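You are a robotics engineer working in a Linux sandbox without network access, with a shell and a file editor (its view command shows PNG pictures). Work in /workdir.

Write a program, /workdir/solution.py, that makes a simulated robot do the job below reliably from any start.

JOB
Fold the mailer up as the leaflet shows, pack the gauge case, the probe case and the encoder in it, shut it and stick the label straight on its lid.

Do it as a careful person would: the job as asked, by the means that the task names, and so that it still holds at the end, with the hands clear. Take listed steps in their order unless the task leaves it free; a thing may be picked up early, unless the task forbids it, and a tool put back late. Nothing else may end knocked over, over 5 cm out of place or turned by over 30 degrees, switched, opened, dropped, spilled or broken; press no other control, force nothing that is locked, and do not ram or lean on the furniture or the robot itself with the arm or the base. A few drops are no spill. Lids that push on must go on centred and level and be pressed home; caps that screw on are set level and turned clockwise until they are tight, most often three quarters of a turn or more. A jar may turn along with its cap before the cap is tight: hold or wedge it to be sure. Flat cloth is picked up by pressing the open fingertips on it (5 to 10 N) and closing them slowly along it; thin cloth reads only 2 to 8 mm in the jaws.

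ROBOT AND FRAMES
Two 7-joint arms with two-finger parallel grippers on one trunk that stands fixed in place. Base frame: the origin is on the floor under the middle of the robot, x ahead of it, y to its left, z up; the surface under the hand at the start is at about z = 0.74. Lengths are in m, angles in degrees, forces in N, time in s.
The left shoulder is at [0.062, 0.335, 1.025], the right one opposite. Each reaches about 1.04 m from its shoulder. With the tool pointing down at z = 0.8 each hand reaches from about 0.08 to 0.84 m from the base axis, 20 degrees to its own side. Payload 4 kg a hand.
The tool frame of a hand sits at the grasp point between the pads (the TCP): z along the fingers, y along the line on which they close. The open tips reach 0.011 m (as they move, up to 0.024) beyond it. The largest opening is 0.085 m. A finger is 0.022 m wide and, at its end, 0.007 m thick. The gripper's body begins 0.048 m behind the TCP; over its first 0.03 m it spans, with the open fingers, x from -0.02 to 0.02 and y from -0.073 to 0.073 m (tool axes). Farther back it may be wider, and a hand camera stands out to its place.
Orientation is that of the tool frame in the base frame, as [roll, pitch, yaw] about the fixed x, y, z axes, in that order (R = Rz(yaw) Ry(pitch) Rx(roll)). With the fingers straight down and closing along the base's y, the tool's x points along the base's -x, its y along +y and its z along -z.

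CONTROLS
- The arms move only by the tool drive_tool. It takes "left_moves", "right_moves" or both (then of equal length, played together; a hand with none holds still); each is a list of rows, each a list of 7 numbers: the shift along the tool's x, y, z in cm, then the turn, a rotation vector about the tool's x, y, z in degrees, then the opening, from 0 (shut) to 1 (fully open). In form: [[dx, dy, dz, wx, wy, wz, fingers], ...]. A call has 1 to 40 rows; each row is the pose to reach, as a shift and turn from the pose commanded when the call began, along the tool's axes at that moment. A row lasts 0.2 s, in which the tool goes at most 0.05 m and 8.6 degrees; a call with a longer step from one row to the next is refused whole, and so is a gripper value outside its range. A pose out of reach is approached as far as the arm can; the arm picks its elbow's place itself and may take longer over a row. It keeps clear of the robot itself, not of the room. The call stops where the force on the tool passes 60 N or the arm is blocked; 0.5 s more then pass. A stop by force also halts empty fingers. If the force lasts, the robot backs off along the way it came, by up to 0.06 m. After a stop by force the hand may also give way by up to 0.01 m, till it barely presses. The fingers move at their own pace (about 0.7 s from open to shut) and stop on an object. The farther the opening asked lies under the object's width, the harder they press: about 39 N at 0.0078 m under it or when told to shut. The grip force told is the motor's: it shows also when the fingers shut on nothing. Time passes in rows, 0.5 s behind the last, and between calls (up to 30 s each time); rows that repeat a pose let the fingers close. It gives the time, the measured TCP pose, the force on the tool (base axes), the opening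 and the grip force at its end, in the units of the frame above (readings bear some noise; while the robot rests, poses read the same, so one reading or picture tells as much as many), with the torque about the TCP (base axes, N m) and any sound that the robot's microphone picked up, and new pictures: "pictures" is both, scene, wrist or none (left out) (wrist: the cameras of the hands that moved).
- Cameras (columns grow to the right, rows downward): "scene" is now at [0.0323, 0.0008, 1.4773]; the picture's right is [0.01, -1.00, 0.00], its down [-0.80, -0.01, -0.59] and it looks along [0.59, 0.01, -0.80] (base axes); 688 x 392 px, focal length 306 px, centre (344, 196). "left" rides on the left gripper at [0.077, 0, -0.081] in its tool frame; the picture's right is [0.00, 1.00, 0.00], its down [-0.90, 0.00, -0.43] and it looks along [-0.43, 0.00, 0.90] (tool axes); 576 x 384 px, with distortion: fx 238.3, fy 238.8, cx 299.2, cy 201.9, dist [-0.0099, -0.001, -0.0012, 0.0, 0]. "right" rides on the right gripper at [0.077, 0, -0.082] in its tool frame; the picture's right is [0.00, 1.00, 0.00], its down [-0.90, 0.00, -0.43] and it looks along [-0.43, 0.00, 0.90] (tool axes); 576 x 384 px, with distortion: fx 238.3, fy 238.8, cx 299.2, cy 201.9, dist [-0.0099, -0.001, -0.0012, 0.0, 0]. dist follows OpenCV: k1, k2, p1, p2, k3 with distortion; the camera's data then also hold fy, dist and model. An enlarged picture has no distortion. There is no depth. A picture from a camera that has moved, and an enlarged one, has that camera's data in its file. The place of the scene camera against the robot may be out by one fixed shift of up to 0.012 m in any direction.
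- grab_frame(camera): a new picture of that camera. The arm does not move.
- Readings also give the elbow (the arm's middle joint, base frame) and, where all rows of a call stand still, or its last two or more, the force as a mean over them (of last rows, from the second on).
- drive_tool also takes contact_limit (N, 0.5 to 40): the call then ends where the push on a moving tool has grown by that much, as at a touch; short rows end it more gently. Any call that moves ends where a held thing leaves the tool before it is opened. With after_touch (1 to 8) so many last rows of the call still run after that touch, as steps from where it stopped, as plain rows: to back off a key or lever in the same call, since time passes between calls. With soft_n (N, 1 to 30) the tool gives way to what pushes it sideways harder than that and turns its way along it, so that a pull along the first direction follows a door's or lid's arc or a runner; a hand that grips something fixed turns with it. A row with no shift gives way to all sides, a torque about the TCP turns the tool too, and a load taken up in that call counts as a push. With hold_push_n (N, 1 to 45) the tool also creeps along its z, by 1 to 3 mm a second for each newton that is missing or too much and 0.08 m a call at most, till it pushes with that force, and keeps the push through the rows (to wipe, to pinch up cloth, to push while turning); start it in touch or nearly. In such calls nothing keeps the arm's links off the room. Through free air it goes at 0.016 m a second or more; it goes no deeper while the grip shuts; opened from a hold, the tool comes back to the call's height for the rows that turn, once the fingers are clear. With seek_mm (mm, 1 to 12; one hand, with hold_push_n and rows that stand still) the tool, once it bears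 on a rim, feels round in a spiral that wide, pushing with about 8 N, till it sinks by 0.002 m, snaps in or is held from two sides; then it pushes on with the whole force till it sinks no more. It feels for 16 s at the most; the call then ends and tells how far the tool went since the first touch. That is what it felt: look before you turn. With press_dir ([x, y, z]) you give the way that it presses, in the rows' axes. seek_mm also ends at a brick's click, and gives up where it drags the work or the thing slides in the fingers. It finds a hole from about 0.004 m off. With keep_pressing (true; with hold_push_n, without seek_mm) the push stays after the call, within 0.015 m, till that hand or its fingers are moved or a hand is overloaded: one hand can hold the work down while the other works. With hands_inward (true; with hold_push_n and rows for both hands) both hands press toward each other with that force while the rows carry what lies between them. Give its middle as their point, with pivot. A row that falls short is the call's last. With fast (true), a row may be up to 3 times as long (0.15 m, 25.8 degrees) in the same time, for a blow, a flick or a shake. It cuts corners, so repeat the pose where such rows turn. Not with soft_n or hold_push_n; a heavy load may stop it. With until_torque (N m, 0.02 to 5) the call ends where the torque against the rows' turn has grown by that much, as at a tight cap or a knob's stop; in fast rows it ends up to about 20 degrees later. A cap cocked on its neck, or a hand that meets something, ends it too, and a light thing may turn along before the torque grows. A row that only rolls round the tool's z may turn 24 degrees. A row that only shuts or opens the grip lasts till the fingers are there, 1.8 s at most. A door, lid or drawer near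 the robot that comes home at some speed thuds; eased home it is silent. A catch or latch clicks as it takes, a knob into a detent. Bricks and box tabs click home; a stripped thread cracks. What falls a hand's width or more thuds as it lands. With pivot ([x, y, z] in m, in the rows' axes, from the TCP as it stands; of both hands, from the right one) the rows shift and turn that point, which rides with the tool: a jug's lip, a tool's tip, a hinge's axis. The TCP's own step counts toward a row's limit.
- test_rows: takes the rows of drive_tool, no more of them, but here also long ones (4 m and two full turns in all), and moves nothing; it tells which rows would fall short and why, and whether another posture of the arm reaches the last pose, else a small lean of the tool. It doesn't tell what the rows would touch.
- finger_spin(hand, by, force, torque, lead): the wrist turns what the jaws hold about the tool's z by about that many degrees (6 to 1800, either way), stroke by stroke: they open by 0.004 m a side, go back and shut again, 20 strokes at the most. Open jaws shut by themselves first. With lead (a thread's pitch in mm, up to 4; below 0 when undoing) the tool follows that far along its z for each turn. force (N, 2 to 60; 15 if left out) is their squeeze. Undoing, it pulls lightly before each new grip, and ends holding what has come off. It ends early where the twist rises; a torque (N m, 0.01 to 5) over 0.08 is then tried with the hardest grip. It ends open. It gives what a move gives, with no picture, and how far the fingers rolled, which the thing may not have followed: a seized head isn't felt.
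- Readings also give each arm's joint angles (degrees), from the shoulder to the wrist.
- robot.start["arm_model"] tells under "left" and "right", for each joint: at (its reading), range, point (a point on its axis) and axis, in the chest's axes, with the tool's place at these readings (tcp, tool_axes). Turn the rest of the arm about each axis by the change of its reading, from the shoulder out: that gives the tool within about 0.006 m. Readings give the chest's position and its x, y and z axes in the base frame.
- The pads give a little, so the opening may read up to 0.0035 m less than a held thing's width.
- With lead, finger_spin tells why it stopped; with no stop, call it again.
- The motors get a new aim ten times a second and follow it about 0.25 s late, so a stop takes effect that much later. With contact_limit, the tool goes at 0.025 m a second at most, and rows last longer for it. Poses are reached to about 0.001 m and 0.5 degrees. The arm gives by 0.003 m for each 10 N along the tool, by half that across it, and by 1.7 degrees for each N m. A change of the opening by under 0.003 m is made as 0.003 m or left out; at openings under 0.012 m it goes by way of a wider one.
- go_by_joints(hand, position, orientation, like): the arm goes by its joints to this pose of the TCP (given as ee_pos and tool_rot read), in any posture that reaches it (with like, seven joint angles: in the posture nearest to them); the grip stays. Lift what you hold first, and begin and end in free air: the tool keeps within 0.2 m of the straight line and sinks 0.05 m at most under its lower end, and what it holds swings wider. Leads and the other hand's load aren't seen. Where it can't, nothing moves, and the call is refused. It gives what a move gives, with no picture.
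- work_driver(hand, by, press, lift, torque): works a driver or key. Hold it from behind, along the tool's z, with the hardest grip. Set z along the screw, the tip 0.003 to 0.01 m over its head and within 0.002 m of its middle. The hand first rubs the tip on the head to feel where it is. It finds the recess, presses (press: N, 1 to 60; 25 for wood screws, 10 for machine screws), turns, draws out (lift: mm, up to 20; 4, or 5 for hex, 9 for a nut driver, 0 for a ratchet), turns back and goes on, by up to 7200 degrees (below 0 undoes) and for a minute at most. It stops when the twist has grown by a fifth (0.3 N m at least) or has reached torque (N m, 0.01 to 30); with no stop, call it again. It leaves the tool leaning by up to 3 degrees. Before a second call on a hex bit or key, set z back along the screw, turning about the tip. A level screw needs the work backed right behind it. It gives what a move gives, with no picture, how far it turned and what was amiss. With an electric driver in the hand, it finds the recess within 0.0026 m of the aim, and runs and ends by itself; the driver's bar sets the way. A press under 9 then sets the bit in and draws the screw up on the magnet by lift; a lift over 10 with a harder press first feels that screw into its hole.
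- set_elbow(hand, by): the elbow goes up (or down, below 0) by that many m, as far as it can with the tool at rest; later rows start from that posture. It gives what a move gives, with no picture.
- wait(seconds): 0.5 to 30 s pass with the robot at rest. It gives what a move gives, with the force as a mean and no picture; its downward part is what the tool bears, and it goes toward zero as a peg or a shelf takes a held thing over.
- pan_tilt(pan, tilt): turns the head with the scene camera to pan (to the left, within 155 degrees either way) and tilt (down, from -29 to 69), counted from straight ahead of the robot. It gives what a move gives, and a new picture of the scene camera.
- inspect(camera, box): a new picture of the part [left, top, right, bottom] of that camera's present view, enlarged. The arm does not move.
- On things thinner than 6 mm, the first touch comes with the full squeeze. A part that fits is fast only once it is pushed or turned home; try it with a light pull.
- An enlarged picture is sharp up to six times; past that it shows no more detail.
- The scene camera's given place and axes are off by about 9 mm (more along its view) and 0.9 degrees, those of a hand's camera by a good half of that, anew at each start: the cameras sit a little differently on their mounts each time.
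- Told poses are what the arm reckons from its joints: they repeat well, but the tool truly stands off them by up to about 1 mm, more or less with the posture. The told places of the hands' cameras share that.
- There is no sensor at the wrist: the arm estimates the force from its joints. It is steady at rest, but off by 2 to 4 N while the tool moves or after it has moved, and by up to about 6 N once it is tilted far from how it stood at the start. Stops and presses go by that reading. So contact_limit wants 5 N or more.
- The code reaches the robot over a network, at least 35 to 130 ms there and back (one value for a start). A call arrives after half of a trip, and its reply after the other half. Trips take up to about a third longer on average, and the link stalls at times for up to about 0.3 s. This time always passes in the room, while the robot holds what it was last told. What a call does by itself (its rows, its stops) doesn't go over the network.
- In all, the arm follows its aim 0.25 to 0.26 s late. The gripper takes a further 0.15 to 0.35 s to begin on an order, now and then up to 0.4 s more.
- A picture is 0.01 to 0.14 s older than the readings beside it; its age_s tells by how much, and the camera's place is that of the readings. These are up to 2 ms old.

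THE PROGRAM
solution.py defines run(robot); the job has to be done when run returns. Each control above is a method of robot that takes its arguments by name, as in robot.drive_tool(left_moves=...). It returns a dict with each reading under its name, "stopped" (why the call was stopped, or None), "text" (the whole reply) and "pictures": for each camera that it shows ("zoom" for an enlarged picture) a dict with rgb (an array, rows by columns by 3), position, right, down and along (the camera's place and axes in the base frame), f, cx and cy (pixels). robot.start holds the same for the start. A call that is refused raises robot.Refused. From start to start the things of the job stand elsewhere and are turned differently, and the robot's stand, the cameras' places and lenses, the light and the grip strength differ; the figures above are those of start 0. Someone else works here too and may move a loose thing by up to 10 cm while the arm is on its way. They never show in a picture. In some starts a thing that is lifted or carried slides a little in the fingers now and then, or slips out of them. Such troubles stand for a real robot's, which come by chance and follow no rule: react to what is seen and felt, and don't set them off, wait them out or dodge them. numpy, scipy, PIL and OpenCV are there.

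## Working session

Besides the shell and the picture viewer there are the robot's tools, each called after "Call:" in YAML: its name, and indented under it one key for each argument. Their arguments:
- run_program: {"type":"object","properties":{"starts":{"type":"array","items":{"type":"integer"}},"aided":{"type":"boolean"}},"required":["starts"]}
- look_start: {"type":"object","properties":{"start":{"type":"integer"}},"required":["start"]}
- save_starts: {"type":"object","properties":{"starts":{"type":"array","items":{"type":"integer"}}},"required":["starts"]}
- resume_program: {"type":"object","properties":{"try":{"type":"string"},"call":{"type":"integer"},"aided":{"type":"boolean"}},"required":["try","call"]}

Start 0 reads:
time: 0.0
left_ee_pos: [0.5364, 0.4234, 1.0098]
left_tool_rot: [-180.0, 0.0, 179.9]
left_wrist_force: [0.0, 0.0, 0.0]
left_moment: [0.0, 0.0, 0.0]
left_finger_gap: 0.0853
left_grip_force: 0.1
left_joint angles: [25.9, 36.6, 66.5, 81.5, -33.4, 83.3, -139.8]
left_elbow: [0.2939, 0.227, 1.3592]
right_ee_pos: [0.5224, -0.1502, 1.0343]
right_tool_rot: [180.0, 0.0, 180.0]
right_wrist_force: [0.0, 0.0, 0.0]
right_moment: [0.0, 0.0, 0.0]
right_finger_gap: 0.0853
right_grip_force: 0.0
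right_joint angles: [0.7, 30.6, -35.6, 73.3, 17.5, 81.4, 144.9]
right_elbow: [0.2709, -0.334, 1.3891]
chest position: [0.0, -0.0001, 1.0251]
chest axes: [[1.0, -0.0004, 0.0], [0.0004, 1.0, 0.0], [0.0, 0.0, 1.0]]
head pan, tilt: [0.6, 53.6]
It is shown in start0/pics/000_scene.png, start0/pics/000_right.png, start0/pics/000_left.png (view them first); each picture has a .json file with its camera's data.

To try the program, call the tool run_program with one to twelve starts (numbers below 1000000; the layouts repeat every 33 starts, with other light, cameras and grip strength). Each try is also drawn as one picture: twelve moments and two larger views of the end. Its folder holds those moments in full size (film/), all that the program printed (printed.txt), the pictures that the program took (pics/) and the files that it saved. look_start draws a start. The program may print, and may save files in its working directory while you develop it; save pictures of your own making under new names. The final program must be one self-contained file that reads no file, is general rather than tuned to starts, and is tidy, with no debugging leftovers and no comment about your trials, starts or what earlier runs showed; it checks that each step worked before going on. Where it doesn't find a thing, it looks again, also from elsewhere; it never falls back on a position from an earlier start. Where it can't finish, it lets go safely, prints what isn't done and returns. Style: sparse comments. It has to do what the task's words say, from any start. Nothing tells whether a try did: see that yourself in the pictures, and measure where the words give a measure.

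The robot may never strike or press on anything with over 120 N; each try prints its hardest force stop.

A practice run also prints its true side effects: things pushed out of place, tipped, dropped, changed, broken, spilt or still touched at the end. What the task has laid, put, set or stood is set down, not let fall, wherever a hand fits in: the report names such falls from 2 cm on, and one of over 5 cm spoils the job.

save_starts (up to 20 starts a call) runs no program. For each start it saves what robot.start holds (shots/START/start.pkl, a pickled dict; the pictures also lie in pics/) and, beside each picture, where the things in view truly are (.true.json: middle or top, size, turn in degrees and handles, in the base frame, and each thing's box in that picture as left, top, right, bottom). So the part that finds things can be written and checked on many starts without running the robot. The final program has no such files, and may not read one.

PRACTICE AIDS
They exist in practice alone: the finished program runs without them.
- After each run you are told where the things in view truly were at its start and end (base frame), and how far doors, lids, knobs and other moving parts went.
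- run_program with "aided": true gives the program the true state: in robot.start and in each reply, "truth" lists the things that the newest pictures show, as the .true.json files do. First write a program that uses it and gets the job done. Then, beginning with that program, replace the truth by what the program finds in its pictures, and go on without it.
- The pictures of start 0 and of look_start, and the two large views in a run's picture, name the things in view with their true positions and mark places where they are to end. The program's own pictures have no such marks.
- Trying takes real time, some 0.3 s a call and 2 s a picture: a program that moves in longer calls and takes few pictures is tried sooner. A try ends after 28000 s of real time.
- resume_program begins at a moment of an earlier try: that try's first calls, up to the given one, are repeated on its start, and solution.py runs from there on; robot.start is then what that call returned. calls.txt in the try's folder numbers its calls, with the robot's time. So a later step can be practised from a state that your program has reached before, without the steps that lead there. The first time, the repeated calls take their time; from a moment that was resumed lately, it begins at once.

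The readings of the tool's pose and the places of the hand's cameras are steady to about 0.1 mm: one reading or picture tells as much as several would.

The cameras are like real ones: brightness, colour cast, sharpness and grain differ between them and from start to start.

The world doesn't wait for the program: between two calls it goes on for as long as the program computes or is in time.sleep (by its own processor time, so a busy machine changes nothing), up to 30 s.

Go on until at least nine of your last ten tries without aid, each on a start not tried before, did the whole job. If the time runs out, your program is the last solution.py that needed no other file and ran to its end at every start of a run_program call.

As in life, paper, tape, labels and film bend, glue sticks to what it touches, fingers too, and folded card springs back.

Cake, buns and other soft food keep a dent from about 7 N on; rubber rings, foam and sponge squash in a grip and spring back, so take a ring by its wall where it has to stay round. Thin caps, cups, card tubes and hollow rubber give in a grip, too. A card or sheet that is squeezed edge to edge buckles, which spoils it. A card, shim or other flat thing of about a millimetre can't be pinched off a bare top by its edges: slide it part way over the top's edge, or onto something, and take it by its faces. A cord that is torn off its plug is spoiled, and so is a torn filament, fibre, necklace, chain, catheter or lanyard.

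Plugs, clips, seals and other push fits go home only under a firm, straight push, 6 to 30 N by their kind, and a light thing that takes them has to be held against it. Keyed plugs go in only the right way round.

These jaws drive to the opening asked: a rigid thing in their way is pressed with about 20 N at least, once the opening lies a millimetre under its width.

```bash
cd /workdir; ls -laR . | head -50; cat start0/pics/*.json; nproc; free -g; python3 -c "import cv2, scipy, numpy, sys; print(cv2.__version__, scipy.__version__, numpy.__version__, sys.version)"
```

```text
.:
total 16
drwxr-xr-x  4 agent agent 4096 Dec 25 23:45 .
drwxr-xr-x 22 root  root  4096 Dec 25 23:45 ..
drwxr-xr-x  2 agent agent 4096 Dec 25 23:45 pics
drwxr-xr-x  3 agent agent 4096 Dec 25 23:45 start0

./pics:
total 8
drwxr-xr-x 2 agent agent 4096 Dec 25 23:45 .
drwxr-xr-x 4 agent agent 4096 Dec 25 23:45 ..

./start0:
total 12
drwxr-xr-x 3 agent agent 4096 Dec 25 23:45 .
drwxr-xr-x 4 agent agent 4096 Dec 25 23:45 ..
drwxr-xr-x 2 agent agent 4096 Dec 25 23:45 pics

./start0/pics:
total 1040
drwxr-xr-x 2 agent agent   4096 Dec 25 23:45 .
drwxr-xr-x 3 agent agent   4096 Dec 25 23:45 ..
-rw-r--r-- 1 agent agent    272 Jan  1  1970 000_left.json
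-rw-r--r-- 1 agent agent 305758 Jan  1  1970 000_left.png
-rw-r--r-- 1 agent agent    272 Jan  1  1970 000_right.json
-rw-r--r-- 1 agent agent 327616 Jan  1  1970 000_right.png
-rw-r--r-- 1 agent agent    193 Jan  1  1970 000_scene.json
-rw-r--r-- 1 agent agent 407575 Jan  1  1970 000_scene.png
{"position": [0.4601, 0.4243, 1.0892], "right": [0.0006, 1.0, 0.0001], "down": [0.9026, -0.0005, 0.4306], "along": [0.4306, -0.0002, -0.9026], "f": 238.3, "cx": 299.2, "cy": 201.9, "fy": 238.8, "dist": [-0.0099, -0.001, -0.0012, 0.0, 0], "model": "radial", "age_s": 0.053}{"position": [0.4457, -0.15, 1.1159], "right": [-0.0003, 1.0, -0.0004], "down": [0.9027, 0.0004, 0.4303], "along": [0.4303, -0.0002, -0.9027], "f": 238.3, "cx": 299.2, "cy": 201.9, "fy": 238.8, "dist": [-0.0099, -0.001, -0.0012, 0.0, 0], "model": "radial", "age_s": 0.047}{"position": [0.0323, 0.0008, 1.4773], "right": [0.0099, -1.0, 0.0], "down": [-0.8045, -0.008, -0.594], "along": [0.5939, 0.0059, -0.8045], "f": 305.8, "cx": 344.0, "cy": 196.0, "age_s": 0.049}2
               total        used        free      shared  buff/cache   available
Mem:               3           0           3           0           0           3
Swap:              0           0           0
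4.12.0 1.16.1 2.3.5 3.13.15 (main, Aug  5 2026, 12:25:43) [GCC 15.3.0]
```

View /workdir/start0/pics/000_scene.png

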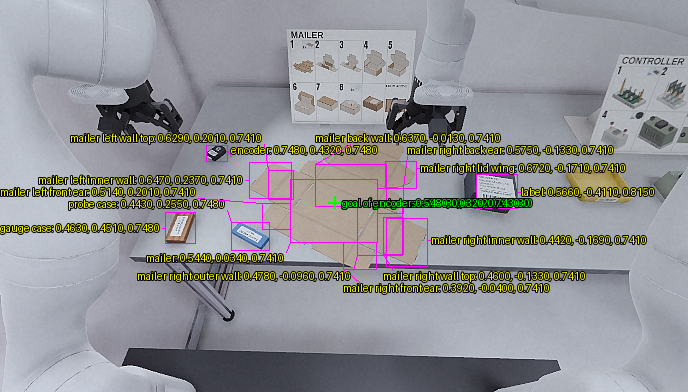

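View /workdir/start0/pics/000_right.png

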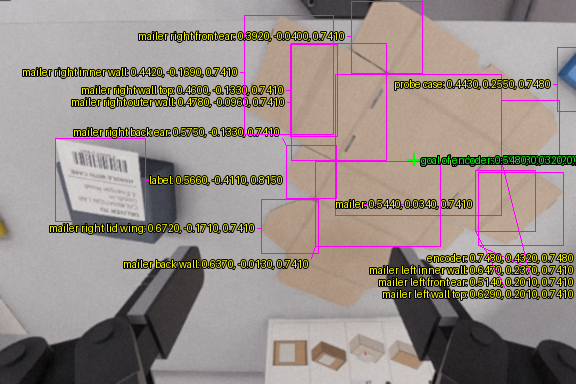

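View /workdir/start0/pics/000_left.png

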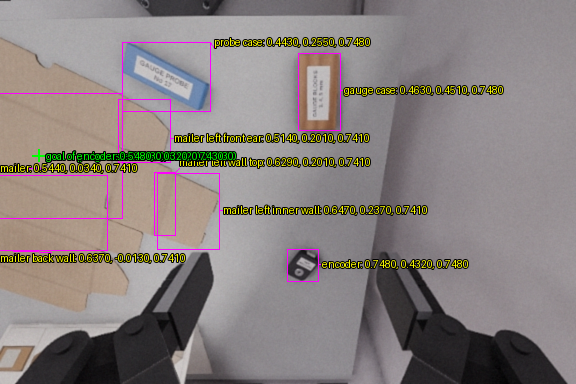

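Call:
save_starts:
  starts: [0,1,2,3,4,5,6,7,8,9,10,11,12,13,14,15,16,17,18,19]

```text
shots/0: start.pkl, pics/000_scene.true.json, pics/000_right.true.json, pics/000_left.true.json
shots/1: start.pkl, pics/000_scene.true.json, pics/000_right.true.json, pics/000_left.true.json
shots/2: start.pkl, pics/000_scene.true.json, pics/000_right.true.json, pics/000_left.true.json
shots/3: start.pkl, pics/000_scene.true.json, pics/000_right.true.json, pics/000_left.true.json
shots/4: start.pkl, pics/000_scene.true.json, pics/000_right.true.json, pics/000_left.true.json
shots/5: start.pkl, pics/000_scene.true.json, pics/000_right.true.json, pics/000_left.true.json
shots/6: start.pkl, pics/000_scene.true.json, pics/000_right.true.json, pics/000_left.true.json
shots/7: start.pkl, pics/000_scene.true.json, pics/000_right.true.json, pics/000_left.true.json
shots/8: start.pkl, pics/000_scene.true.json, pics/000_right.true.json, pics/000_left.true.json
shots/9: start.pkl, pics/000_scene.true.json, pics/000_right.true.json, pics/000_left.true.json
shots/10: start.pkl, pics/000_scene.true.json, pics/000_right.true.json, pics/000_left.true.json
shots/11: start.pkl, pics/000_scene.true.json, pics/000_right.true.json, pics/000_left.true.json
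shots/12: start.pkl, pics/000_scene.true.json, pics/000_right.true.json, pics/000_left.true.json
shots/13: start.pkl, pics/000_scene.true.json, pics/000_right.true.json, pics/000_left.true.json
shots/14: start.pkl, pics/000_scene.true.json, pics/000_right.true.json, pics/000_left.true.json
shots/15: start.pkl, pics/000_scene.true.json, pics/000_right.true.json, pics/000_left.true.json
shots/16: start.pkl, pics/000_scene.true.json, pics/000_right.true.json, pics/000_left.true.json
shots/17: start.pkl, pics/000_scene.true.json, pics/000_right.true.json, pics/000_left.true.json
shots/18: start.pkl, pics/000_scene.true.json, pics/000_right.true.json, pics/000_left.true.json
shots/19: start.pkl, pics/000_scene.true.json, pics/000_right.true.json, pics/000_left.true.json
```

```bash
cd /workdir; cat > solution.py <<'EOF'
import numpy as np
def run(robot):
    print({k:(v if k!='pictures' else list(v)) for k,v in robot.start.items()})
    r = robot.inspect(camera='scene', box=[280,20,430,130])
    r = robot.inspect(camera='scene', box=[285,35,355,85])
    r = robot.inspect(camera='scene', box=[350,35,420,85])
    r = robot.inspect(camera='scene', box=[285,78,355,128])
    r = robot.inspect(camera='scene', box=[350,78,420,128])
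    r = robot.inspect(camera='scene', box=[235,130,450,280])
    r = robot.inspect(camera='scene', box=[450,160,540,225])
    r = robot.inspect(camera='right', box=[30,110,200,260])
    r = robot.inspect(camera='right', box=[230,0,576,320])
    print(r['text'])
    print(dir(robot))
EOF
```

```text
(no output)
```

Call:
run_program:
  starts: [0]
  aided: true

```text
start 0: the program ran to its end; ended at 1 s after 9 calls; force stops 0; side effects: none; picture: runs/002_start0/film.png
truly, at the start (base frame, m): mailer middle [0.544, 0.034, 0.741], turned -117.0 degrees; gauge case middle [0.463, 0.451, 0.748], turned -179.0 degrees; mailer inside top [0.548, 0.032, 0.743], turned -117.0 degrees; probe case middle [0.443, 0.255, 0.748], turned 62.0 degrees; encoder middle [0.748, 0.432, 0.748], turned 147.0 degrees; label middle [0.566, -0.411, 0.815], turned -100.0 degrees; mailer right back ear middle [0.575, -0.133, 0.741], turned to 0.0 degrees (shut 90.0, open 0.0); mailer right wall top middle [0.46, -0.133, 0.741], turned to 0.0 degrees (shut 90.0, open 0.0); mailer right outer wall middle [0.478, -0.096, 0.741], turned to -0.0 degrees (shut 90.0, open 0.0); mailer right inner wall middle [0.442, -0.169, 0.741], turned to 0.0 degrees (shut 90.0, open 0.0); mailer right lid wing middle [0.672, -0.171, 0.741], turned to 0.0 degrees (shut 90.0, open 0.0); mailer right front ear middle [0.392, -0.04, 0.741], turned to -0.0 degrees (shut 90.0, open 0.0); mailer back wall middle [0.637, -0.013, 0.741], turned to -0.0 degrees (shut 90.0, open 0.0); mailer left inner wall middle [0.647, 0.237, 0.741], turned to 0.0 degrees (shut 90.0, open 0.0); mailer left front ear middle [0.514, 0.201, 0.741], turned to -0.0 degrees (shut 90.0, open 0.0); mailer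 left wall top middle [0.629, 0.201, 0.741], turned to 0.0 degrees (shut 90.0, open 0.0)
truly, at the end (base frame, m): mailer middle [0.544, 0.034, 0.741], turned -117.0 degrees; gauge case middle [0.463, 0.451, 0.748], turned -179.0 degrees; mailer inside top [0.548, 0.032, 0.743], turned -117.0 degrees; probe case middle [0.443, 0.255, 0.748], turned 62.0 degrees; encoder middle [0.748, 0.432, 0.748], turned 147.0 degrees; label middle [0.566, -0.411, 0.815], turned -100.0 degrees; mailer right back ear middle [0.575, -0.133, 0.741], turned to 0.0 degrees (shut 90.0, open 0.0); mailer right wall top middle [0.46, -0.133, 0.741], turned to 0.0 degrees (shut 90.0, open 0.0); mailer right outer wall middle [0.478, -0.096, 0.741], turned to -0.0 degrees (shut 90.0, open 0.0); mailer right inner wall middle [0.442, -0.169, 0.741], turned to 0.0 degrees (shut 90.0, open 0.0); mailer right lid wing middle [0.672, -0.171, 0.741], turned to 0.0 degrees (shut 90.0, open 0.0); mailer right front ear middle [0.392, -0.04, 0.741], turned to -0.0 degrees (shut 90.0, open 0.0); mailer back wall middle [0.637, -0.013, 0.741], turned to -0.0 degrees (shut 90.0, open 0.0); mailer left inner wall middle [0.647, 0.237, 0.741], turned to 0.0 degrees (shut 90.0, open 0.0); mailer left front ear middle [0.514, 0.201, 0.741], turned to -0.0 degrees (shut 90.0, open 0.0); mailer left wall top middle [0.629, 0.201, 0.741], turned to 0.0 degrees (shut 90.0, open 0.0)
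truly, parts that move: mailer right back ear turns from 90 (shut) to 0 (open) degrees: 0 at the start, 0 to 0 on the way, 0 at the end; mailer right wall top turns from 90 (shut) to 0 (open) degrees: 0 at the start, 0 to 0 on the way, 0 at the end; mailer right outer wall turns from 90 (shut) to 0 (open) degrees: -0 at the start, -0 to -0 on the way, -0 at the end; mailer right inner wall turns from 90 (shut) to 0 (open) degrees: 0 at the start, 0 to 0 on the way, 0 at the end; mailer right lid wing turns from 90 (shut) to 0 (open) degrees: 0 at the start, 0 to 0 on the way, 0 at the end; mailer right front ear turns from 90 (shut) to 0 (open) degrees: -0 at the start, -0 to -0 on the way, -0 at the end; mailer back wall turns from 90 (shut) to 0 (open) degrees: -0 at the start, -0 to -0 on the way, -0 at the end; mailer left inner wall turns from 90 (shut) to 0 (open) degrees: 0 at the start, 0 to 0 on the way, 0 at the end
ow': 0.0, 'shut_open': [90.0, 0.0]}, {'name': 'mailer left front ear', 'centre': [0.514, 0.201, 0.741], 'handles': [[0.528, 0.221, 0.741]], 'moves': 'turns', 'axis': [0.89, -0.45, 0.0], 'pivot': [0.498, 0.175, 0.741], 'now': -0.0, 'shut_open': [90.0, 0.0]}, {'name': 'mailer left wall top', 'centre': [0.629, 0.201, 0.741], 'moves': 'turns', 'axis': [0.89, -0.45, 0.0], 'pivot': [0.627, 0.197, 0.741], 'now': 0.0, 'shut_open': [90.0, 0.0]}], 'pictures': ['scene', 'right', 'left'], 'arm_model': {'left': {'at': [25.85, 36.62, 66.55, 81.47, -33.42, 83.31, -139.82], 'range': [[-175.0, 175.0], [-126.0, 126.0], [-175.0, 175.0], [2.0, 145.0], [-175.0, 175.0], [-117.0, 117.0], [-175.0, 175.0]], 'point': [[0.06, 0.33, -0.1284], [0.0623, 0.3348, 0.0], [0.178, 0.2859, 0.1689], [0.2941, 0.2268, 0.3342], [0.4555, 0.3559, 0.3066], [0.5361, 0.4236, 0.2944], [0.5363, 0.4235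, 0.1269]], 'axis': [[0.0, 0.0, -1.0], [0.4361, 0.8999, 0.0], [0.5367, -0.2601, 0.8027], [-0.4891, 0.6793, 0.5472], [0.7595, 0.6401, -0.1157], [-0.6444, 0.7647, 0.0001], [0.0005, 0.0005, -1.0]], 'slides': [False, False, False, False, False, False, False], 'tcp': [0.5363, 0.4236, -0.0151], 'tool_axes': [[-1.0, 0.001, -0.0005], [0.001, 1.0, 0.0005], [0.0005, 0.0005, -1.0]]}, 'right': {'at': [0.72, 30.62, -35.59, 73.29, 17.46, 81.4, 144.94], 'range': [[-175.0, 175.0], [-126.0, 126.0], [-175.0, 175.0], [2.0, 145.0], [-175.0, 175.0], [-117.0, 117.0], [-175.0, 175.0]], 'point': [[0.06, -0.33, -0.1284], [0.0601, -0.3354, 0.0], [0.1673, -0.3404, 0.181], [0.2712, -0.3339, 0.364], [0.4367, -0.2104, 0.3347], [0.5223, -0.1501, 0.3189], [0.5223, -0.15, 0.1515]], 'axis': [[0.0, 0.0, 1.0], [-0.0126, 0.9999, 0.0], [-0.5093, -0.0064, -0.8606], [-0.5111, 0.8068, 0.2964], [-0.8096, -0.5677, 0.1493], [-0.5742, 0.8187, -0.0002], [-0.0003, 0.0001, 1.0]], 'slides': [False, False, False, False, False, False, False], 'tcp': [0.5223, -0.15, 0.0094], 'tool_axes': [[-1.0, 0.0004, -0.0003], [0.0004, 1.0, -0.0001], [0.0003, -0.0001, -1.0]]}}}
1.18 times; it has an f, cx and cy of its own
['Refused', '__class__', '__delattr__', '__dict__', '__dir__', '__doc__', '__eq__', '__firstlineno__', '__format__', '__ge__', '__getattr__', '__getattribute__', '__getstate__', '__gt__', '__hash__', '__init__', '__init_subclass__', '__le__', '__lt__', '__module__', '__ne__', '__new__', '__reduce__', '__reduce_ex__', '__repr__', '__setattr__', '__sizeof__', '__static_attributes__', '__str__', '__subclasshook__', '__weakref__', '_answer', '_n', 'start']
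```

```bash
cd /workdir; ls -R runs pics| head -60; cat shots/0/pics/000_scene.true.json | python3 -c "
import json,sys
d=json.load(sys.stdin)
for t in (d if isinstance(d,list) else d.get('things',d)): print(t)"; head -c 1500 runs/002_start0/printed.txt
```

```text
pics:

runs:
002_start0

runs/002_start0:
calls.txt
film
film.png
pics
printed.txt
solution.py

runs/002_start0/film:
00_0s.png
01_0s.png
02_0s.png
03_0s.png
04_0s.png
05_0s.png
06_1s.png
07_1s.png
08_1s.png
09_1s.png
10_1s.png
11_1s.png

runs/002_start0/pics:
000_left.json
000_left.png
000_right.json
000_right.png
000_scene.json
000_scene.png
001_zoom.json
001_zoom.png
002_zoom.json
002_zoom.png
003_zoom.json
003_zoom.png
004_zoom.json
004_zoom.png
005_zoom.json
005_zoom.png
006_zoom.json
006_zoom.png
007_zoom.json
007_zoom.png
008_zoom.json
008_zoom.png
009_zoom.json
009_zoom.png
{'name': 'mailer', 'centre': [0.544, 0.034, 0.741], 'size': [0.216, 0.133, 0.003], 'yaw': -117.0, 'tilt': 0, 'foot_top_z': [0.74, 0.743], 'box': [290, 179, 377, 242]}
{'name': 'gauge case', 'centre': [0.463, 0.451, 0.748], 'size': [0.09, 0.05, 0.017], 'yaw': -179.0, 'tilt': 0, 'foot_top_z': [0.74, 0.757], 'box': [165, 212, 195, 243]}
{'name': 'mailer inside', 'top': [0.548, 0.032, 0.743], 'size': [0.172, 0.106], 'yaw': -117.0}
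{'name': 'probe case', 'centre': [0.443, 0.255, 0.748], 'size': [0.1, 0.036, 0.017], 'yaw': 62.0, 'tilt': 0, 'foot_top_z': [0.74, 0.757], 'box': [231, 222, 269, 250]}
{'name': 'encoder', 'centre': [0.748, 0.432, 0.748], 'size': [0.06, 0.04, 0.017], 'yaw': 147.0, 'tilt': 0, 'foot_top_z': [0.74, 0.757], 'box': [206, 145, 227, 161]}
{'name': 'label', 'centre': [0.566, -0.411, 0.815], 'size': [0.1, 0.1, 0.0], 'yaw': -100.0, 'tilt': 0, 'foot_top_z': [0.814, 0.816], 'box': [476, 174, 517, 208]}
{'name': 'mailer right back ear', 'centre': [0.575, -0.133, 0.741], 'handles': [[0.56, -0.153, 0.741]], 'moves': 'turns', 'axis': [-0.89, 0.45, 0.0], 'pivot': [0.59, -0.107, 0.741], 'now': 0.0, 'shut_open': [90.0, 0.0], 'box': [377, 188, 403, 213]}
{'name': 'mailer right wall top', 'centre': [0.46, -0.133, 0.741], 'moves': 'turns', 'axis': [-0.89, 0.45, 0.0], 'pivot': [0.462, -0.13, 0.741], 'now': 0.0, 'shut_open': [90.0, 0.0], 'box': [383, 217, 403, 254]}
{'name': 'mailer right outer wall', 'centre': [0.478, -0.096, 0.741], 'moves': 'turns', 'axis': [-0.89, 0.45, 0.0], 'pivot': [0.495, -0.063, 0.741], 'now': -0.0, 'shut_open': [90.0, 0.0], 'box': [357, 206, 402, 255]}
{'name': 'mailer right inner wall', 'centre': [0.442, -0.169, 0.741], 'handles': [[0.429, -0.195, 0.741]], 'moves': 'turns', 'axis': [-0.89, 0.45, 0.0], 'pivot': [0.459, -0.136, 0.741], 'now': 0.0, 'shut_open': [90.0, 0.0], 'box': [386, 218, 427, 266]}
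{'name': 'mailer right lid wing', 'centre': [0.672, -0.171, 0.741], 'handles': [[0.671, -0.204, 0.741]], 'moves': 'turns', 'axis': [-0.89, 0.45, 0.0], 'pivot': [0.683, -0.145, 0.741], 'now': 0.0, 'shut_open': [90.0, 0.0], 'box': [385, 161, 416, 188]}
{'name': 'mailer right front ear', 'centre': [0.392, -0.04, 0.741], 'handles': [[0.384, -0.064, 0.741]], 'moves': 'turns', 'axis': [-0.89, 0.45, 0.0], 'pivot': [0.404, -0.012, 0.741], 'now': -0.0, 'shut_open': [90.0, 0.0], 'box': [343, 242, 376, 269]}
{'name': 'mailer back wall', 'centre': [0.637, -0.013, 0.741], 'moves': 'turns', 'axis': [-0.45, -0.89, 0.0], 'pivot': [0.604, 0.004, 0.741], 'now': -0.0, 'shut_open': [90.0, 0.0], 'box': [315, 164, 386, 206]}
{'name': 'mailer left inner wall', 'centre': [0.647, 0.237, 0.741], 'handles': [[0.66, 0.263, 0.741]], 'moves': 'turns', 'axis': [0.89, -0.45, 0.0], 'pivot': [0.63, 0.204, 0.741], 'now': 0.0, 'shut_open': [90.0, 0.0], 'box': [249, 162, 291, 198]}
{'name': 'mailer left front ear', 'centre': [0.514, 0.201, 0.741], 'handles': [[0.528, 0.221, 0.741]], 'moves': 'turns', 'axis': [0.89, -0.45, 0.0], 'pivot': [0.498, 0.175, 0.741], 'now': -0.0, 'shut_open': [90.0, 0.0], 'box': [262, 203, 290, 229]}
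{'name': 'mailer left wall top', 'centre': [0.629, 0.201, 0.741], 'moves': 'turns', 'axis': [0.89, -0.45, 0.0], 'pivot': [0.627, 0.197, 0.741], 'now': 0.0, 'shut_open': [90.0, 0.0], 'box': [268, 170, 293, 199]}
{'stopped': None, 'text': 'time: 0.0\nleft_ee_pos: [0.5364, 0.4234, 1.0098]\nleft_tool_rot: [-180.0, 0.0, 179.9]\nleft_wrist_force: [0.0, 0.0, 0.0]\nleft_moment: [0.0, 0.0, 0.0]\nleft_finger_gap: 0.0853\nleft_grip_force: 0.1\nleft_joint angles: [25.9, 36.6, 66.5, 81.5, -33.4, 83.3, -139.8]\nleft_elbow: [0.2939, 0.227, 1.3592]\nright_ee_pos: [0.5224, -0.1502, 1.0343]\nright_tool_rot: [180.0, 0.0, 180.0]\nright_wrist_force: [0.0, 0.0, 0.0]\nright_moment: [0.0, 0.0, 0.0]\nright_finger_gap: 0.0853\nright_grip_force: 0.0\nright_joint angles: [0.7, 30.6, -35.6, 73.3, 17.5, 81.4, 144.9]\nright_elbow: [0.2709, -0.334, 1.3891]\nchest position: [0.0, -0.0001, 1.0251]\nchest axes: [[1.0, -0.0004, 0.0], [0.0004, 1.0, 0.0], [0.0, 0.0, 1.0]]\nhead pan, tilt: [0.6, 53.6]', 'time': 0.0, 'left_ee_pos': [0.5364, 0.4234, 1.0098], 'left_tool_rot': [-180.0, 0.0, 179.9], 'left_wrist_force': [0.0, 0.0, 0.0], 'left_moment': [0.0, 0.0, 0.0], 'left_finger_gap': 0.0853, 'left_grip_force': 0.1, 'left_joint angles': [25.9, 36.6, 66.5, 81.5, -33.4, 83.3, -139.8], 'left_elbow': [0.2939, 0.227, 1.3592], 'right_ee_pos': [0.5224, -0.1502, 1.0343], 'right_tool_rot': [180.0, 0.0, 180.0], 'right_wrist_force': [0.0, 0.0, 0.0], 'right_moment': [0.0, 0.0, 0.0], 'right_finger_gap': 0.0853, 'right_grip_force': 0.0, 'right_joint angles': [0.7, 30.6, -35.6, 73.3, 17.5, 81.4, 144.9], 'right_elbow': [0.2709, -0.334, 1.3891], 'chest position': [0.0, -0.0001, 1.0251], 'chest axes': [[1.0, -0.0004, 0.0], [0.0004, 1.0, 0.0],
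```

View /workdir/runs/002_start0/pics/001_zoom.png

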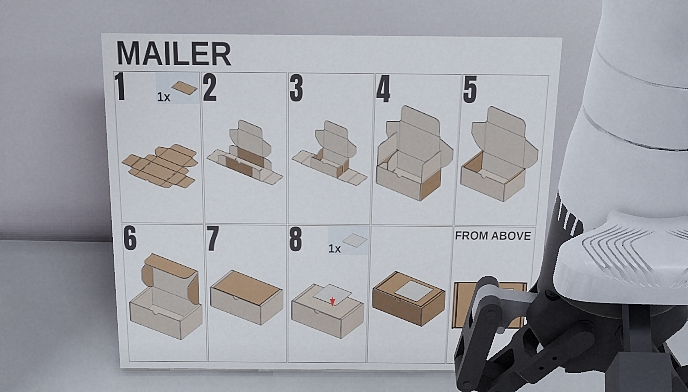

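View /workdir/runs/002_start0/pics/002_zoom.png

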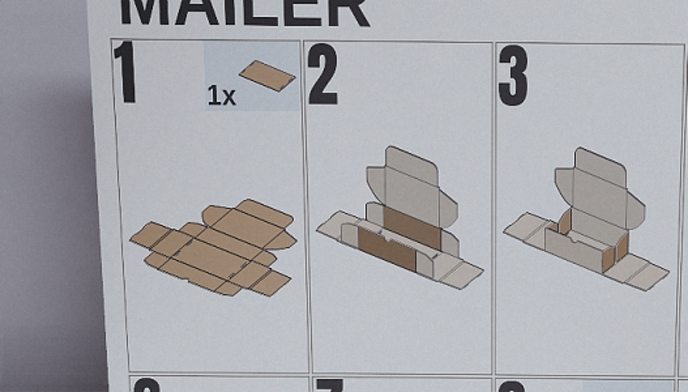

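View /workdir/runs/002_start0/pics/003_zoom.png

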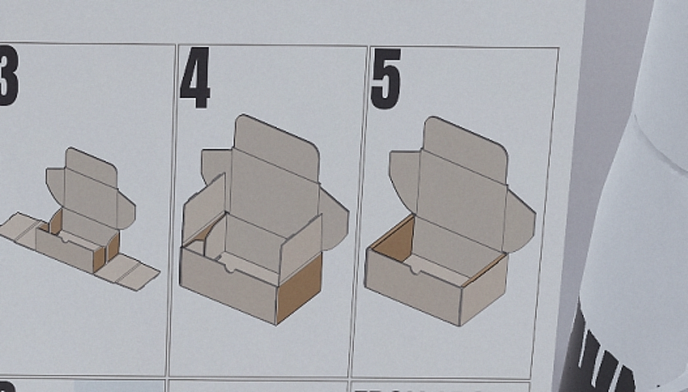

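View /workdir/runs/002_start0/pics/004_zoom.png

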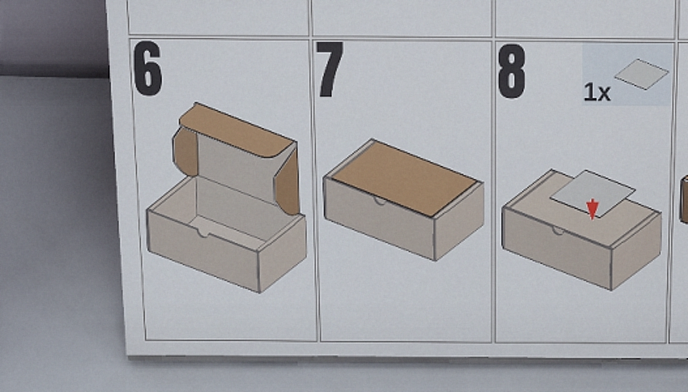

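View /workdir/runs/002_start0/pics/005_zoom.png

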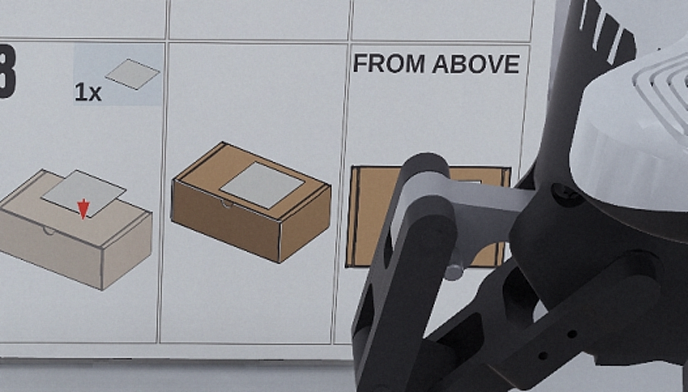

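View /workdir/runs/002_start0/pics/006_zoom.png

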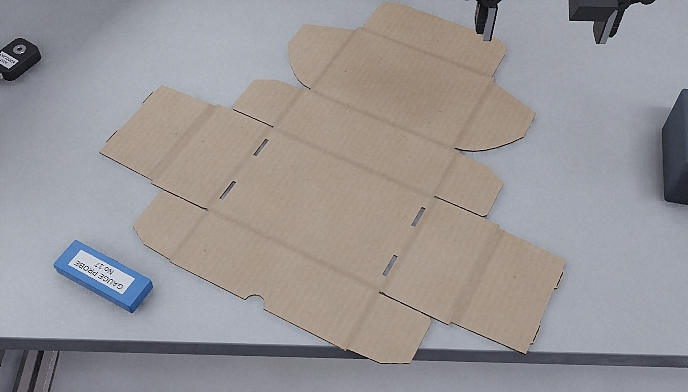

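View /workdir/runs/002_start0/film.png

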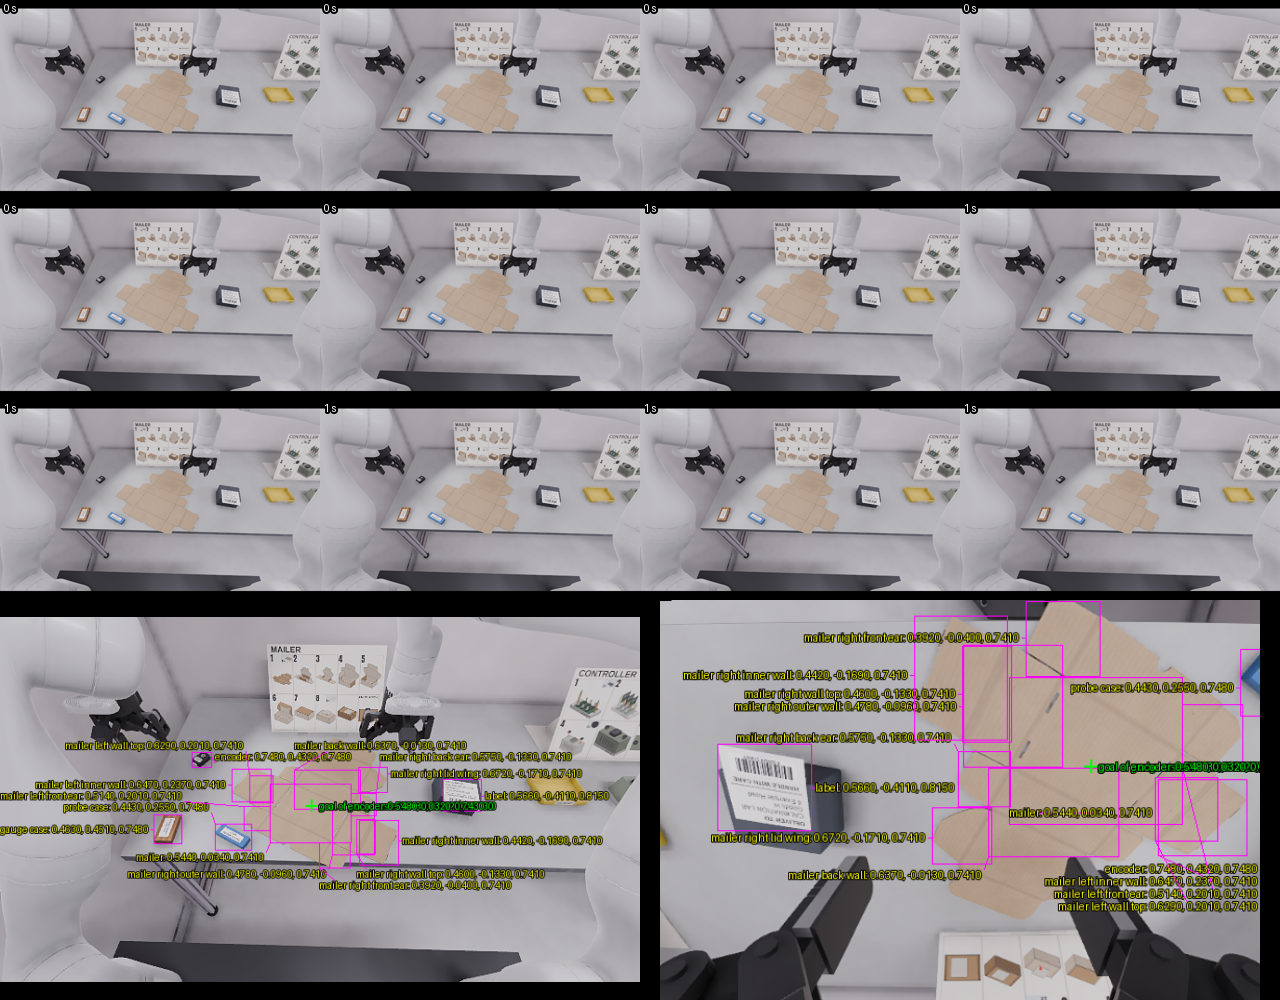

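```bash
cd /workdir; cat > /tmp/l.py <<'EOF'
import json,pickle,numpy as np
from PIL import Image
for s in range(20):
    T={}
    for c in ['scene','left','right']:
        for t in json.load(open(f'shots/{s}/pics/000_{c}.true.json')): T[t['name']]=t
    st=pickle.load(open(f'shots/{s}/start.pkl','rb'))
    print(s, st['left_ee_pos'], st['right_ee_pos'], st['head pan, tilt'], st['chest position'])
    for n in ['mailer','gauge case','probe case','encoder','label']:
        t=T.get(n)
        if t: print('   ',n,t['centre'],t['size'],t['yaw'])
    print('    others', [n for n in T if not n.startswith('mailer') and n not in ['gauge case','probe case','encoder','label']])
for k in range(2):
    im=Image.new('RGB',(688*3,392*4))
    for i in range(10):
        s=k*10+i
        st=pickle.load(open(f'shots/{s}/start.pkl','rb'))
        im.paste(Image.fromarray(st['pictures']['scene']['rgb']),(688*(i%3),392*(i//3)))
    im.save(f'/tmp/m{k}.png')
EOF
python3 /tmp/l.py
```

```text
Traceback (most recent call last):
  File "/tmp/l.py", line 6, in <module>
    for t in json.load(open(f'shots/{s}/pics/000_{c}.true.json')): T[t['name']]=t
                                                                     ~^^^^^^^^
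TypeError: string indices must be integers, not 'str'
```

View /tmp/m0.png

```text
The path /tmp/m0.png does not exist. Please provide a valid path.
```

View /tmp/m1.png

```text
The path /tmp/m1.png does not exist. Please provide a valid path.
```

View /workdir/runs/002_start0/pics/008_zoom.png

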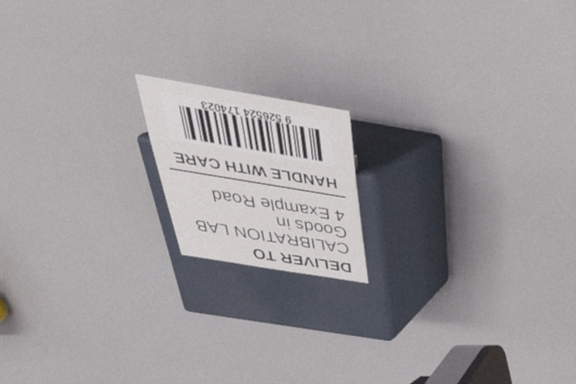

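```bash
cd /workdir; python3 -c "
import json
d=json.load(open('shots/0/pics/000_scene.true.json')); print(list(d.keys())); print({k:v for k,v in d.items() if k!='things'})"; sed -i "s/000_{c}.true.json')):/000_{c}.true.json'))['things']:/" /tmp/l.py; python3 /tmp/l.py
```

```text
['time_s', 'things']
{'time_s': 0.0}
0 [0.5364, 0.4234, 1.0098] [0.5224, -0.1502, 1.0343] [0.6, 53.6] [0.0, -0.0001, 1.0251]
    mailer [0.544, 0.034, 0.741] [0.216, 0.133, 0.003] -117.0
    gauge case [0.463, 0.451, 0.748] [0.09, 0.05, 0.017] -179.0
    probe case [0.443, 0.255, 0.748] [0.1, 0.036, 0.017] 62.0
    encoder [0.748, 0.432, 0.748] [0.06, 0.04, 0.017] 147.0
    label [0.566, -0.411, 0.815] [0.1, 0.1, 0.0] -100.0
    others []
1 [0.4839, 0.2488, 0.9925] [0.5109, -0.1851, 1.0192] [1.0, 51.2] [0.0, -0.0001, 1.0246]
    mailer [0.485, 0.015, 0.741] [0.216, 0.133, 0.003] -103.0
    gauge case [0.587, 0.337, 0.748] [0.09, 0.05, 0.017] -172.0
    probe case [0.864, 0.309, 0.748] [0.1, 0.036, 0.017] 111.0
    encoder [0.798, 0.15, 0.748] [0.06, 0.04, 0.017] -101.0
    label [0.653, -0.362, 0.815] [0.1, 0.1, 0.0] -65.0
    others []
2 [0.5324, 0.4079, 1.0103] [0.5333, -0.1018, 0.9993] [6.1, 51.5] [0.0001, -0.0002, 1.0248]
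    mailer [0.49, 0.131, 0.741] [0.216, 0.133, 0.003] -103.0
    gauge case [0.695, 0.289, 0.748] [0.09, 0.05, 0.017] -147.0
    probe case [0.843, 0.319, 0.748] [0.1, 0.036, 0.017] 131.0
    encoder [0.711, 0.498, 0.748] [0.06, 0.04, 0.017] 82.0
    label [0.774, -0.35, 0.815] [0.1, 0.1, 0.0] -125.0
    others []
3 [0.4262, 0.1736, 1.0759] [0.5169, -0.1685, 1.0266] [-6.1, 54.4] [-0.0, -0.0001, 1.0249]
    mailer [0.467, -0.065, 0.741] [0.216, 0.133, 0.003] -121.0
    gauge case [0.476, 0.337, 0.748] [0.09, 0.05, 0.017] 158.0
    probe case [0.779, 0.094, 0.748] [0.1, 0.036, 0.017] 108.0
    encoder [0.603, 0.234, 0.748] [0.06, 0.04, 0.017] 127.0
    label [0.473, -0.495, 0.815] [0.1, 0.1, 0.0] -93.0
    others []
4 [0.4806, 0.4962, 1.0073] [0.3761, -0.0017, 1.0477] [13.8, 52.9] [0.0001, 0.0002, 1.0247]
    mailer [0.53, 0.155, 0.741] [0.216, 0.133, 0.003] -86.0
    gauge case [0.379, 0.362, 0.748] [0.09, 0.05, 0.017] 54.0
    probe case [0.662, 0.407, 0.748] [0.1, 0.036, 0.017] -144.0
    encoder [0.495, 0.584, 0.748] [0.06, 0.04, 0.017] -109.0
    label [0.693, -0.249, 0.815] [0.1, 0.1, 0.0] -98.0
    others []
5 [0.5107, 0.3637, 0.9981] [0.5336, -0.1029, 1.0155] [3.5, 50.0] [-0.0, -0.0, 1.0248]
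    mailer [0.579, 0.082, 0.741] [0.216, 0.133, 0.003] -69.0
    gauge case [0.547, 0.515, 0.748] [0.09, 0.05, 0.017] -40.0
    probe case [0.707, 0.519, 0.748] [0.1, 0.036, 0.017] 115.0
    encoder [0.825, 0.357, 0.748] [0.06, 0.04, 0.017] -91.0
    label [0.75, -0.313, 0.815] [0.1, 0.1, 0.0] -66.0
    others []
6 [0.4974, 0.3323, 0.9841] [0.5296, -0.1229, 0.9838] [0.6, 52.2] [-0.0001, 0.0001, 1.0249]
    mailer [0.596, -0.049, 0.741] [0.216, 0.133, 0.003] -107.0
    gauge case [0.506, 0.299, 0.748] [0.09, 0.05, 0.017] -20.0
    probe case [0.723, 0.468, 0.748] [0.1, 0.036, 0.017] -101.0
    encoder [0.712, 0.332, 0.748] [0.06, 0.04, 0.017] 137.0
    label [0.63, -0.369, 0.815] [0.1, 0.1, 0.0] -81.0
    others []
7 [0.5014, 0.2092, 1.047] [0.5071, -0.1945, 1.0196] [-3.0, 51.2] [-0.0, -0.0001, 1.0248]
    mailer [0.496, -0.074, 0.741] [0.216, 0.133, 0.003] -94.0
    gauge case [0.62, 0.312, 0.748] [0.09, 0.05, 0.017] 23.0
    probe case [0.775, 0.29, 0.748] [0.1, 0.036, 0.017] -19.0
    encoder [0.824, 0.079, 0.748] [0.06, 0.04, 0.017] -120.0
    label [0.754, -0.329, 0.815] [0.1, 0.1, 0.0] -83.0
    others []
8 [0.4934, 0.5144, 1.031] [0.3757, 0.0139, 1.0724] [5.7, 52.1] [0.0001, -0.0, 1.0249]
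    mailer [0.558, 0.203, 0.741] [0.216, 0.133, 0.003] -139.0
    gauge case [0.436, 0.497, 0.748] [0.09, 0.05, 0.017] -153.0
    probe case [0.655, 0.496, 0.748] [0.1, 0.036, 0.017] -129.0
    encoder [0.808, 0.408, 0.748] [0.06, 0.04, 0.017] -92.0
    label [0.455, -0.395, 0.815] [0.1, 0.1, 0.0] -82.0
    others []
9 [0.4162, 0.1951, 1.0719] [0.4312, -0.1601, 1.0605] [0.6, 50.5] [-0.0, -0.0, 1.0248]
    mailer [0.535, 0.012, 0.741] [0.216, 0.133, 0.003] -88.0
    gauge case [0.569, 0.414, 0.748] [0.09, 0.05, 0.017] -107.0
    probe case [0.703, 0.259, 0.748] [0.1, 0.036, 0.017] -161.0
    encoder [0.857, 0.192, 0.748] [0.06, 0.04, 0.017] 159.0
    label [0.756, -0.344, 0.815] [0.1, 0.1, 0.0] -51.0
    others []
10 [0.5058, 0.4586, 0.9818] [0.3752, -0.023, 1.0326] [20.2, 44.6] [0.0001, -0.0001, 1.0248]
    mailer [0.546, 0.031, 0.741] [0.216, 0.133, 0.003] -70.0
    gauge case [0.576, 0.514, 0.748] [0.09, 0.05, 0.017] 6.0
    probe case [0.813, 0.379, 0.748] [0.1, 0.036, 0.017] 40.0
    encoder [0.515, 0.364, 0.748] [0.06, 0.04, 0.017] 69.0
    label [0.742, -0.219, 0.815] [0.1, 0.1, 0.0] -106.0
    others []
11 [0.5498, 0.3011, 0.9836] [0.5344, -0.0972, 0.9793] [-0.9, 52.2] [-0.0001, -0.0001, 1.0247]
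    mailer [0.473, 0.073, 0.741] [0.216, 0.133, 0.003] -100.0
    gauge case [0.439, 0.378, 0.748] [0.09, 0.05, 0.017] 25.0
    probe case [0.659, 0.323, 0.748] [0.1, 0.036, 0.017] -100.0
    encoder [0.839, 0.211, 0.748] [0.06, 0.04, 0.017] -99.0
    label [0.662, -0.393, 0.815] [0.1, 0.1, 0.0] -108.0
    others []
12 [0.4692, 0.3332, 1.0201] [0.5103, -0.1875, 1.0409] [-5.0, 49.0] [0.0001, 0.0, 1.0248]
    mailer [0.588, -0.044, 0.741] [0.216, 0.133, 0.003] -92.0
    gauge case [0.887, 0.369, 0.748] [0.09, 0.05, 0.017] 142.0
    probe case [0.629, 0.316, 0.748] [0.1, 0.036, 0.017] 30.0
    encoder [0.644, 0.416, 0.748] [0.06, 0.04, 0.017] -170.0
    label [0.734, -0.368, 0.815] [0.1, 0.1, 0.0] -124.0
    others []
13 [0.4477, 0.3092, 1.0444] [0.4572, -0.0464, 0.9802] [3.0, 54.8] [0.0002, -0.0, 1.0247]
    mailer [0.475, -0.005, 0.741] [0.216, 0.133, 0.003] -64.0
    gauge case [0.446, 0.477, 0.748] [0.09, 0.05, 0.017] 77.0
    probe case [0.63, 0.446, 0.748] [0.1, 0.036, 0.017] 22.0
    encoder [0.692, 0.287, 0.748] [0.06, 0.04, 0.017] 3.0
    label [0.586, -0.401, 0.815] [0.1, 0.1, 0.0] -53.0
    others []
14 [0.4877, 0.2385, 1.0517] [0.5181, -0.1628, 0.9798] [-7.9, 52.8] [-0.0001, 0.0, 1.0247]
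    mailer [0.543, -0.089, 0.741] [0.216, 0.133, 0.003] -104.0
    gauge case [0.598, 0.266, 0.748] [0.09, 0.05, 0.017] 98.0
    probe case [0.492, 0.224, 0.748] [0.1, 0.036, 0.017] 57.0
    encoder [0.547, 0.369, 0.748] [0.06, 0.04, 0.017] 132.0
    label [0.632, -0.484, 0.815] [0.1, 0.1, 0.0] -116.0
    others []
15 [0.5106, 0.1859, 0.9841] [0.4659, -0.2789, 1.0234] [-3.9, 51.6] [0.0002, 0.0, 1.0249]
    mailer [0.515, -0.148, 0.741] [0.216, 0.133, 0.003] -85.0
    gauge case [0.48, 0.309, 0.748] [0.09, 0.05, 0.017] 88.0
    probe case [0.661, 0.145, 0.748] [0.1, 0.036, 0.017] -4.0
    encoder [0.819, 0.207, 0.748] [0.06, 0.04, 0.017] -171.0
    label [0.714, -0.453, 0.815] [0.1, 0.1, 0.0] -96.0
    others []
16 [0.4914, 0.2323, 0.9921] [0.5174, -0.1668, 1.0219] [-4.8, 54.8] [0.0002, 0.0001, 1.0247]
    mailer [0.508, -0.052, 0.741] [0.216, 0.133, 0.003] -117.0
    gauge case [0.612, 0.352, 0.748] [0.09, 0.05, 0.017] 144.0
    probe case [0.749, 0.152, 0.748] [0.1, 0.036, 0.017] 126.0
    encoder [0.493, 0.232, 0.748] [0.06, 0.04, 0.017] 138.0
    label [0.579, -0.357, 0.815] [0.1, 0.1, 0.0] -126.0
    others []
17 [0.4932, 0.2285, 0.9992] [0.5042, -0.2037, 1.0072] [-12.9, 54.4] [-0.0, -0.0002, 1.0246]
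    mailer [0.566, -0.121, 0.741] [0.216, 0.133, 0.003] 30.0
    gauge case [0.706, 0.352, 0.748] [0.09, 0.05, 0.017] -38.0
    probe case [0.532, 0.289, 0.748] [0.1, 0.036, 0.017] -167.0
    encoder [0.753, 0.114, 0.748] [0.06, 0.04, 0.017] -154.0
    label [0.511, -0.48, 0.815] [0.1, 0.1, 0.0] -125.0
    others []
18 [0.4932, 0.228, 1.0174] [0.4987, -0.2154, 1.0076] [5.9, 50.1] [0.0002, -0.0001, 1.0249]
    mailer [0.609, -0.11, 0.741] [0.216, 0.133, 0.003] -86.0
    gauge case [0.696, 0.348, 0.748] [0.09, 0.05, 0.017] 99.0
    probe case [0.756, 0.447, 0.748] [0.1, 0.036, 0.017] -8.0
    encoder [0.745, 0.176, 0.748] [0.06, 0.04, 0.017] 91.0
    label [0.735, -0.347, 0.815] [0.1, 0.1, 0.0] -114.0
    others []
19 [0.5406, 0.3534, 0.9863] [0.4518, -0.0837, 1.0719] [1.8, 51.2] [0.0001, 0.0002, 1.0246]
    mailer [0.561, -0.041, 0.741] [0.216, 0.133, 0.003] -95.0
    gauge case [0.529, 0.462, 0.748] [0.09, 0.05, 0.017] -55.0
    probe case [0.619, 0.394, 0.748] [0.1, 0.036, 0.017] 91.0
    encoder [0.716, 0.245, 0.748] [0.06, 0.04, 0.017] -175.0
    label [0.51, -0.383, 0.815] [0.1, 0.1, 0.0] -84.0
    others []
```

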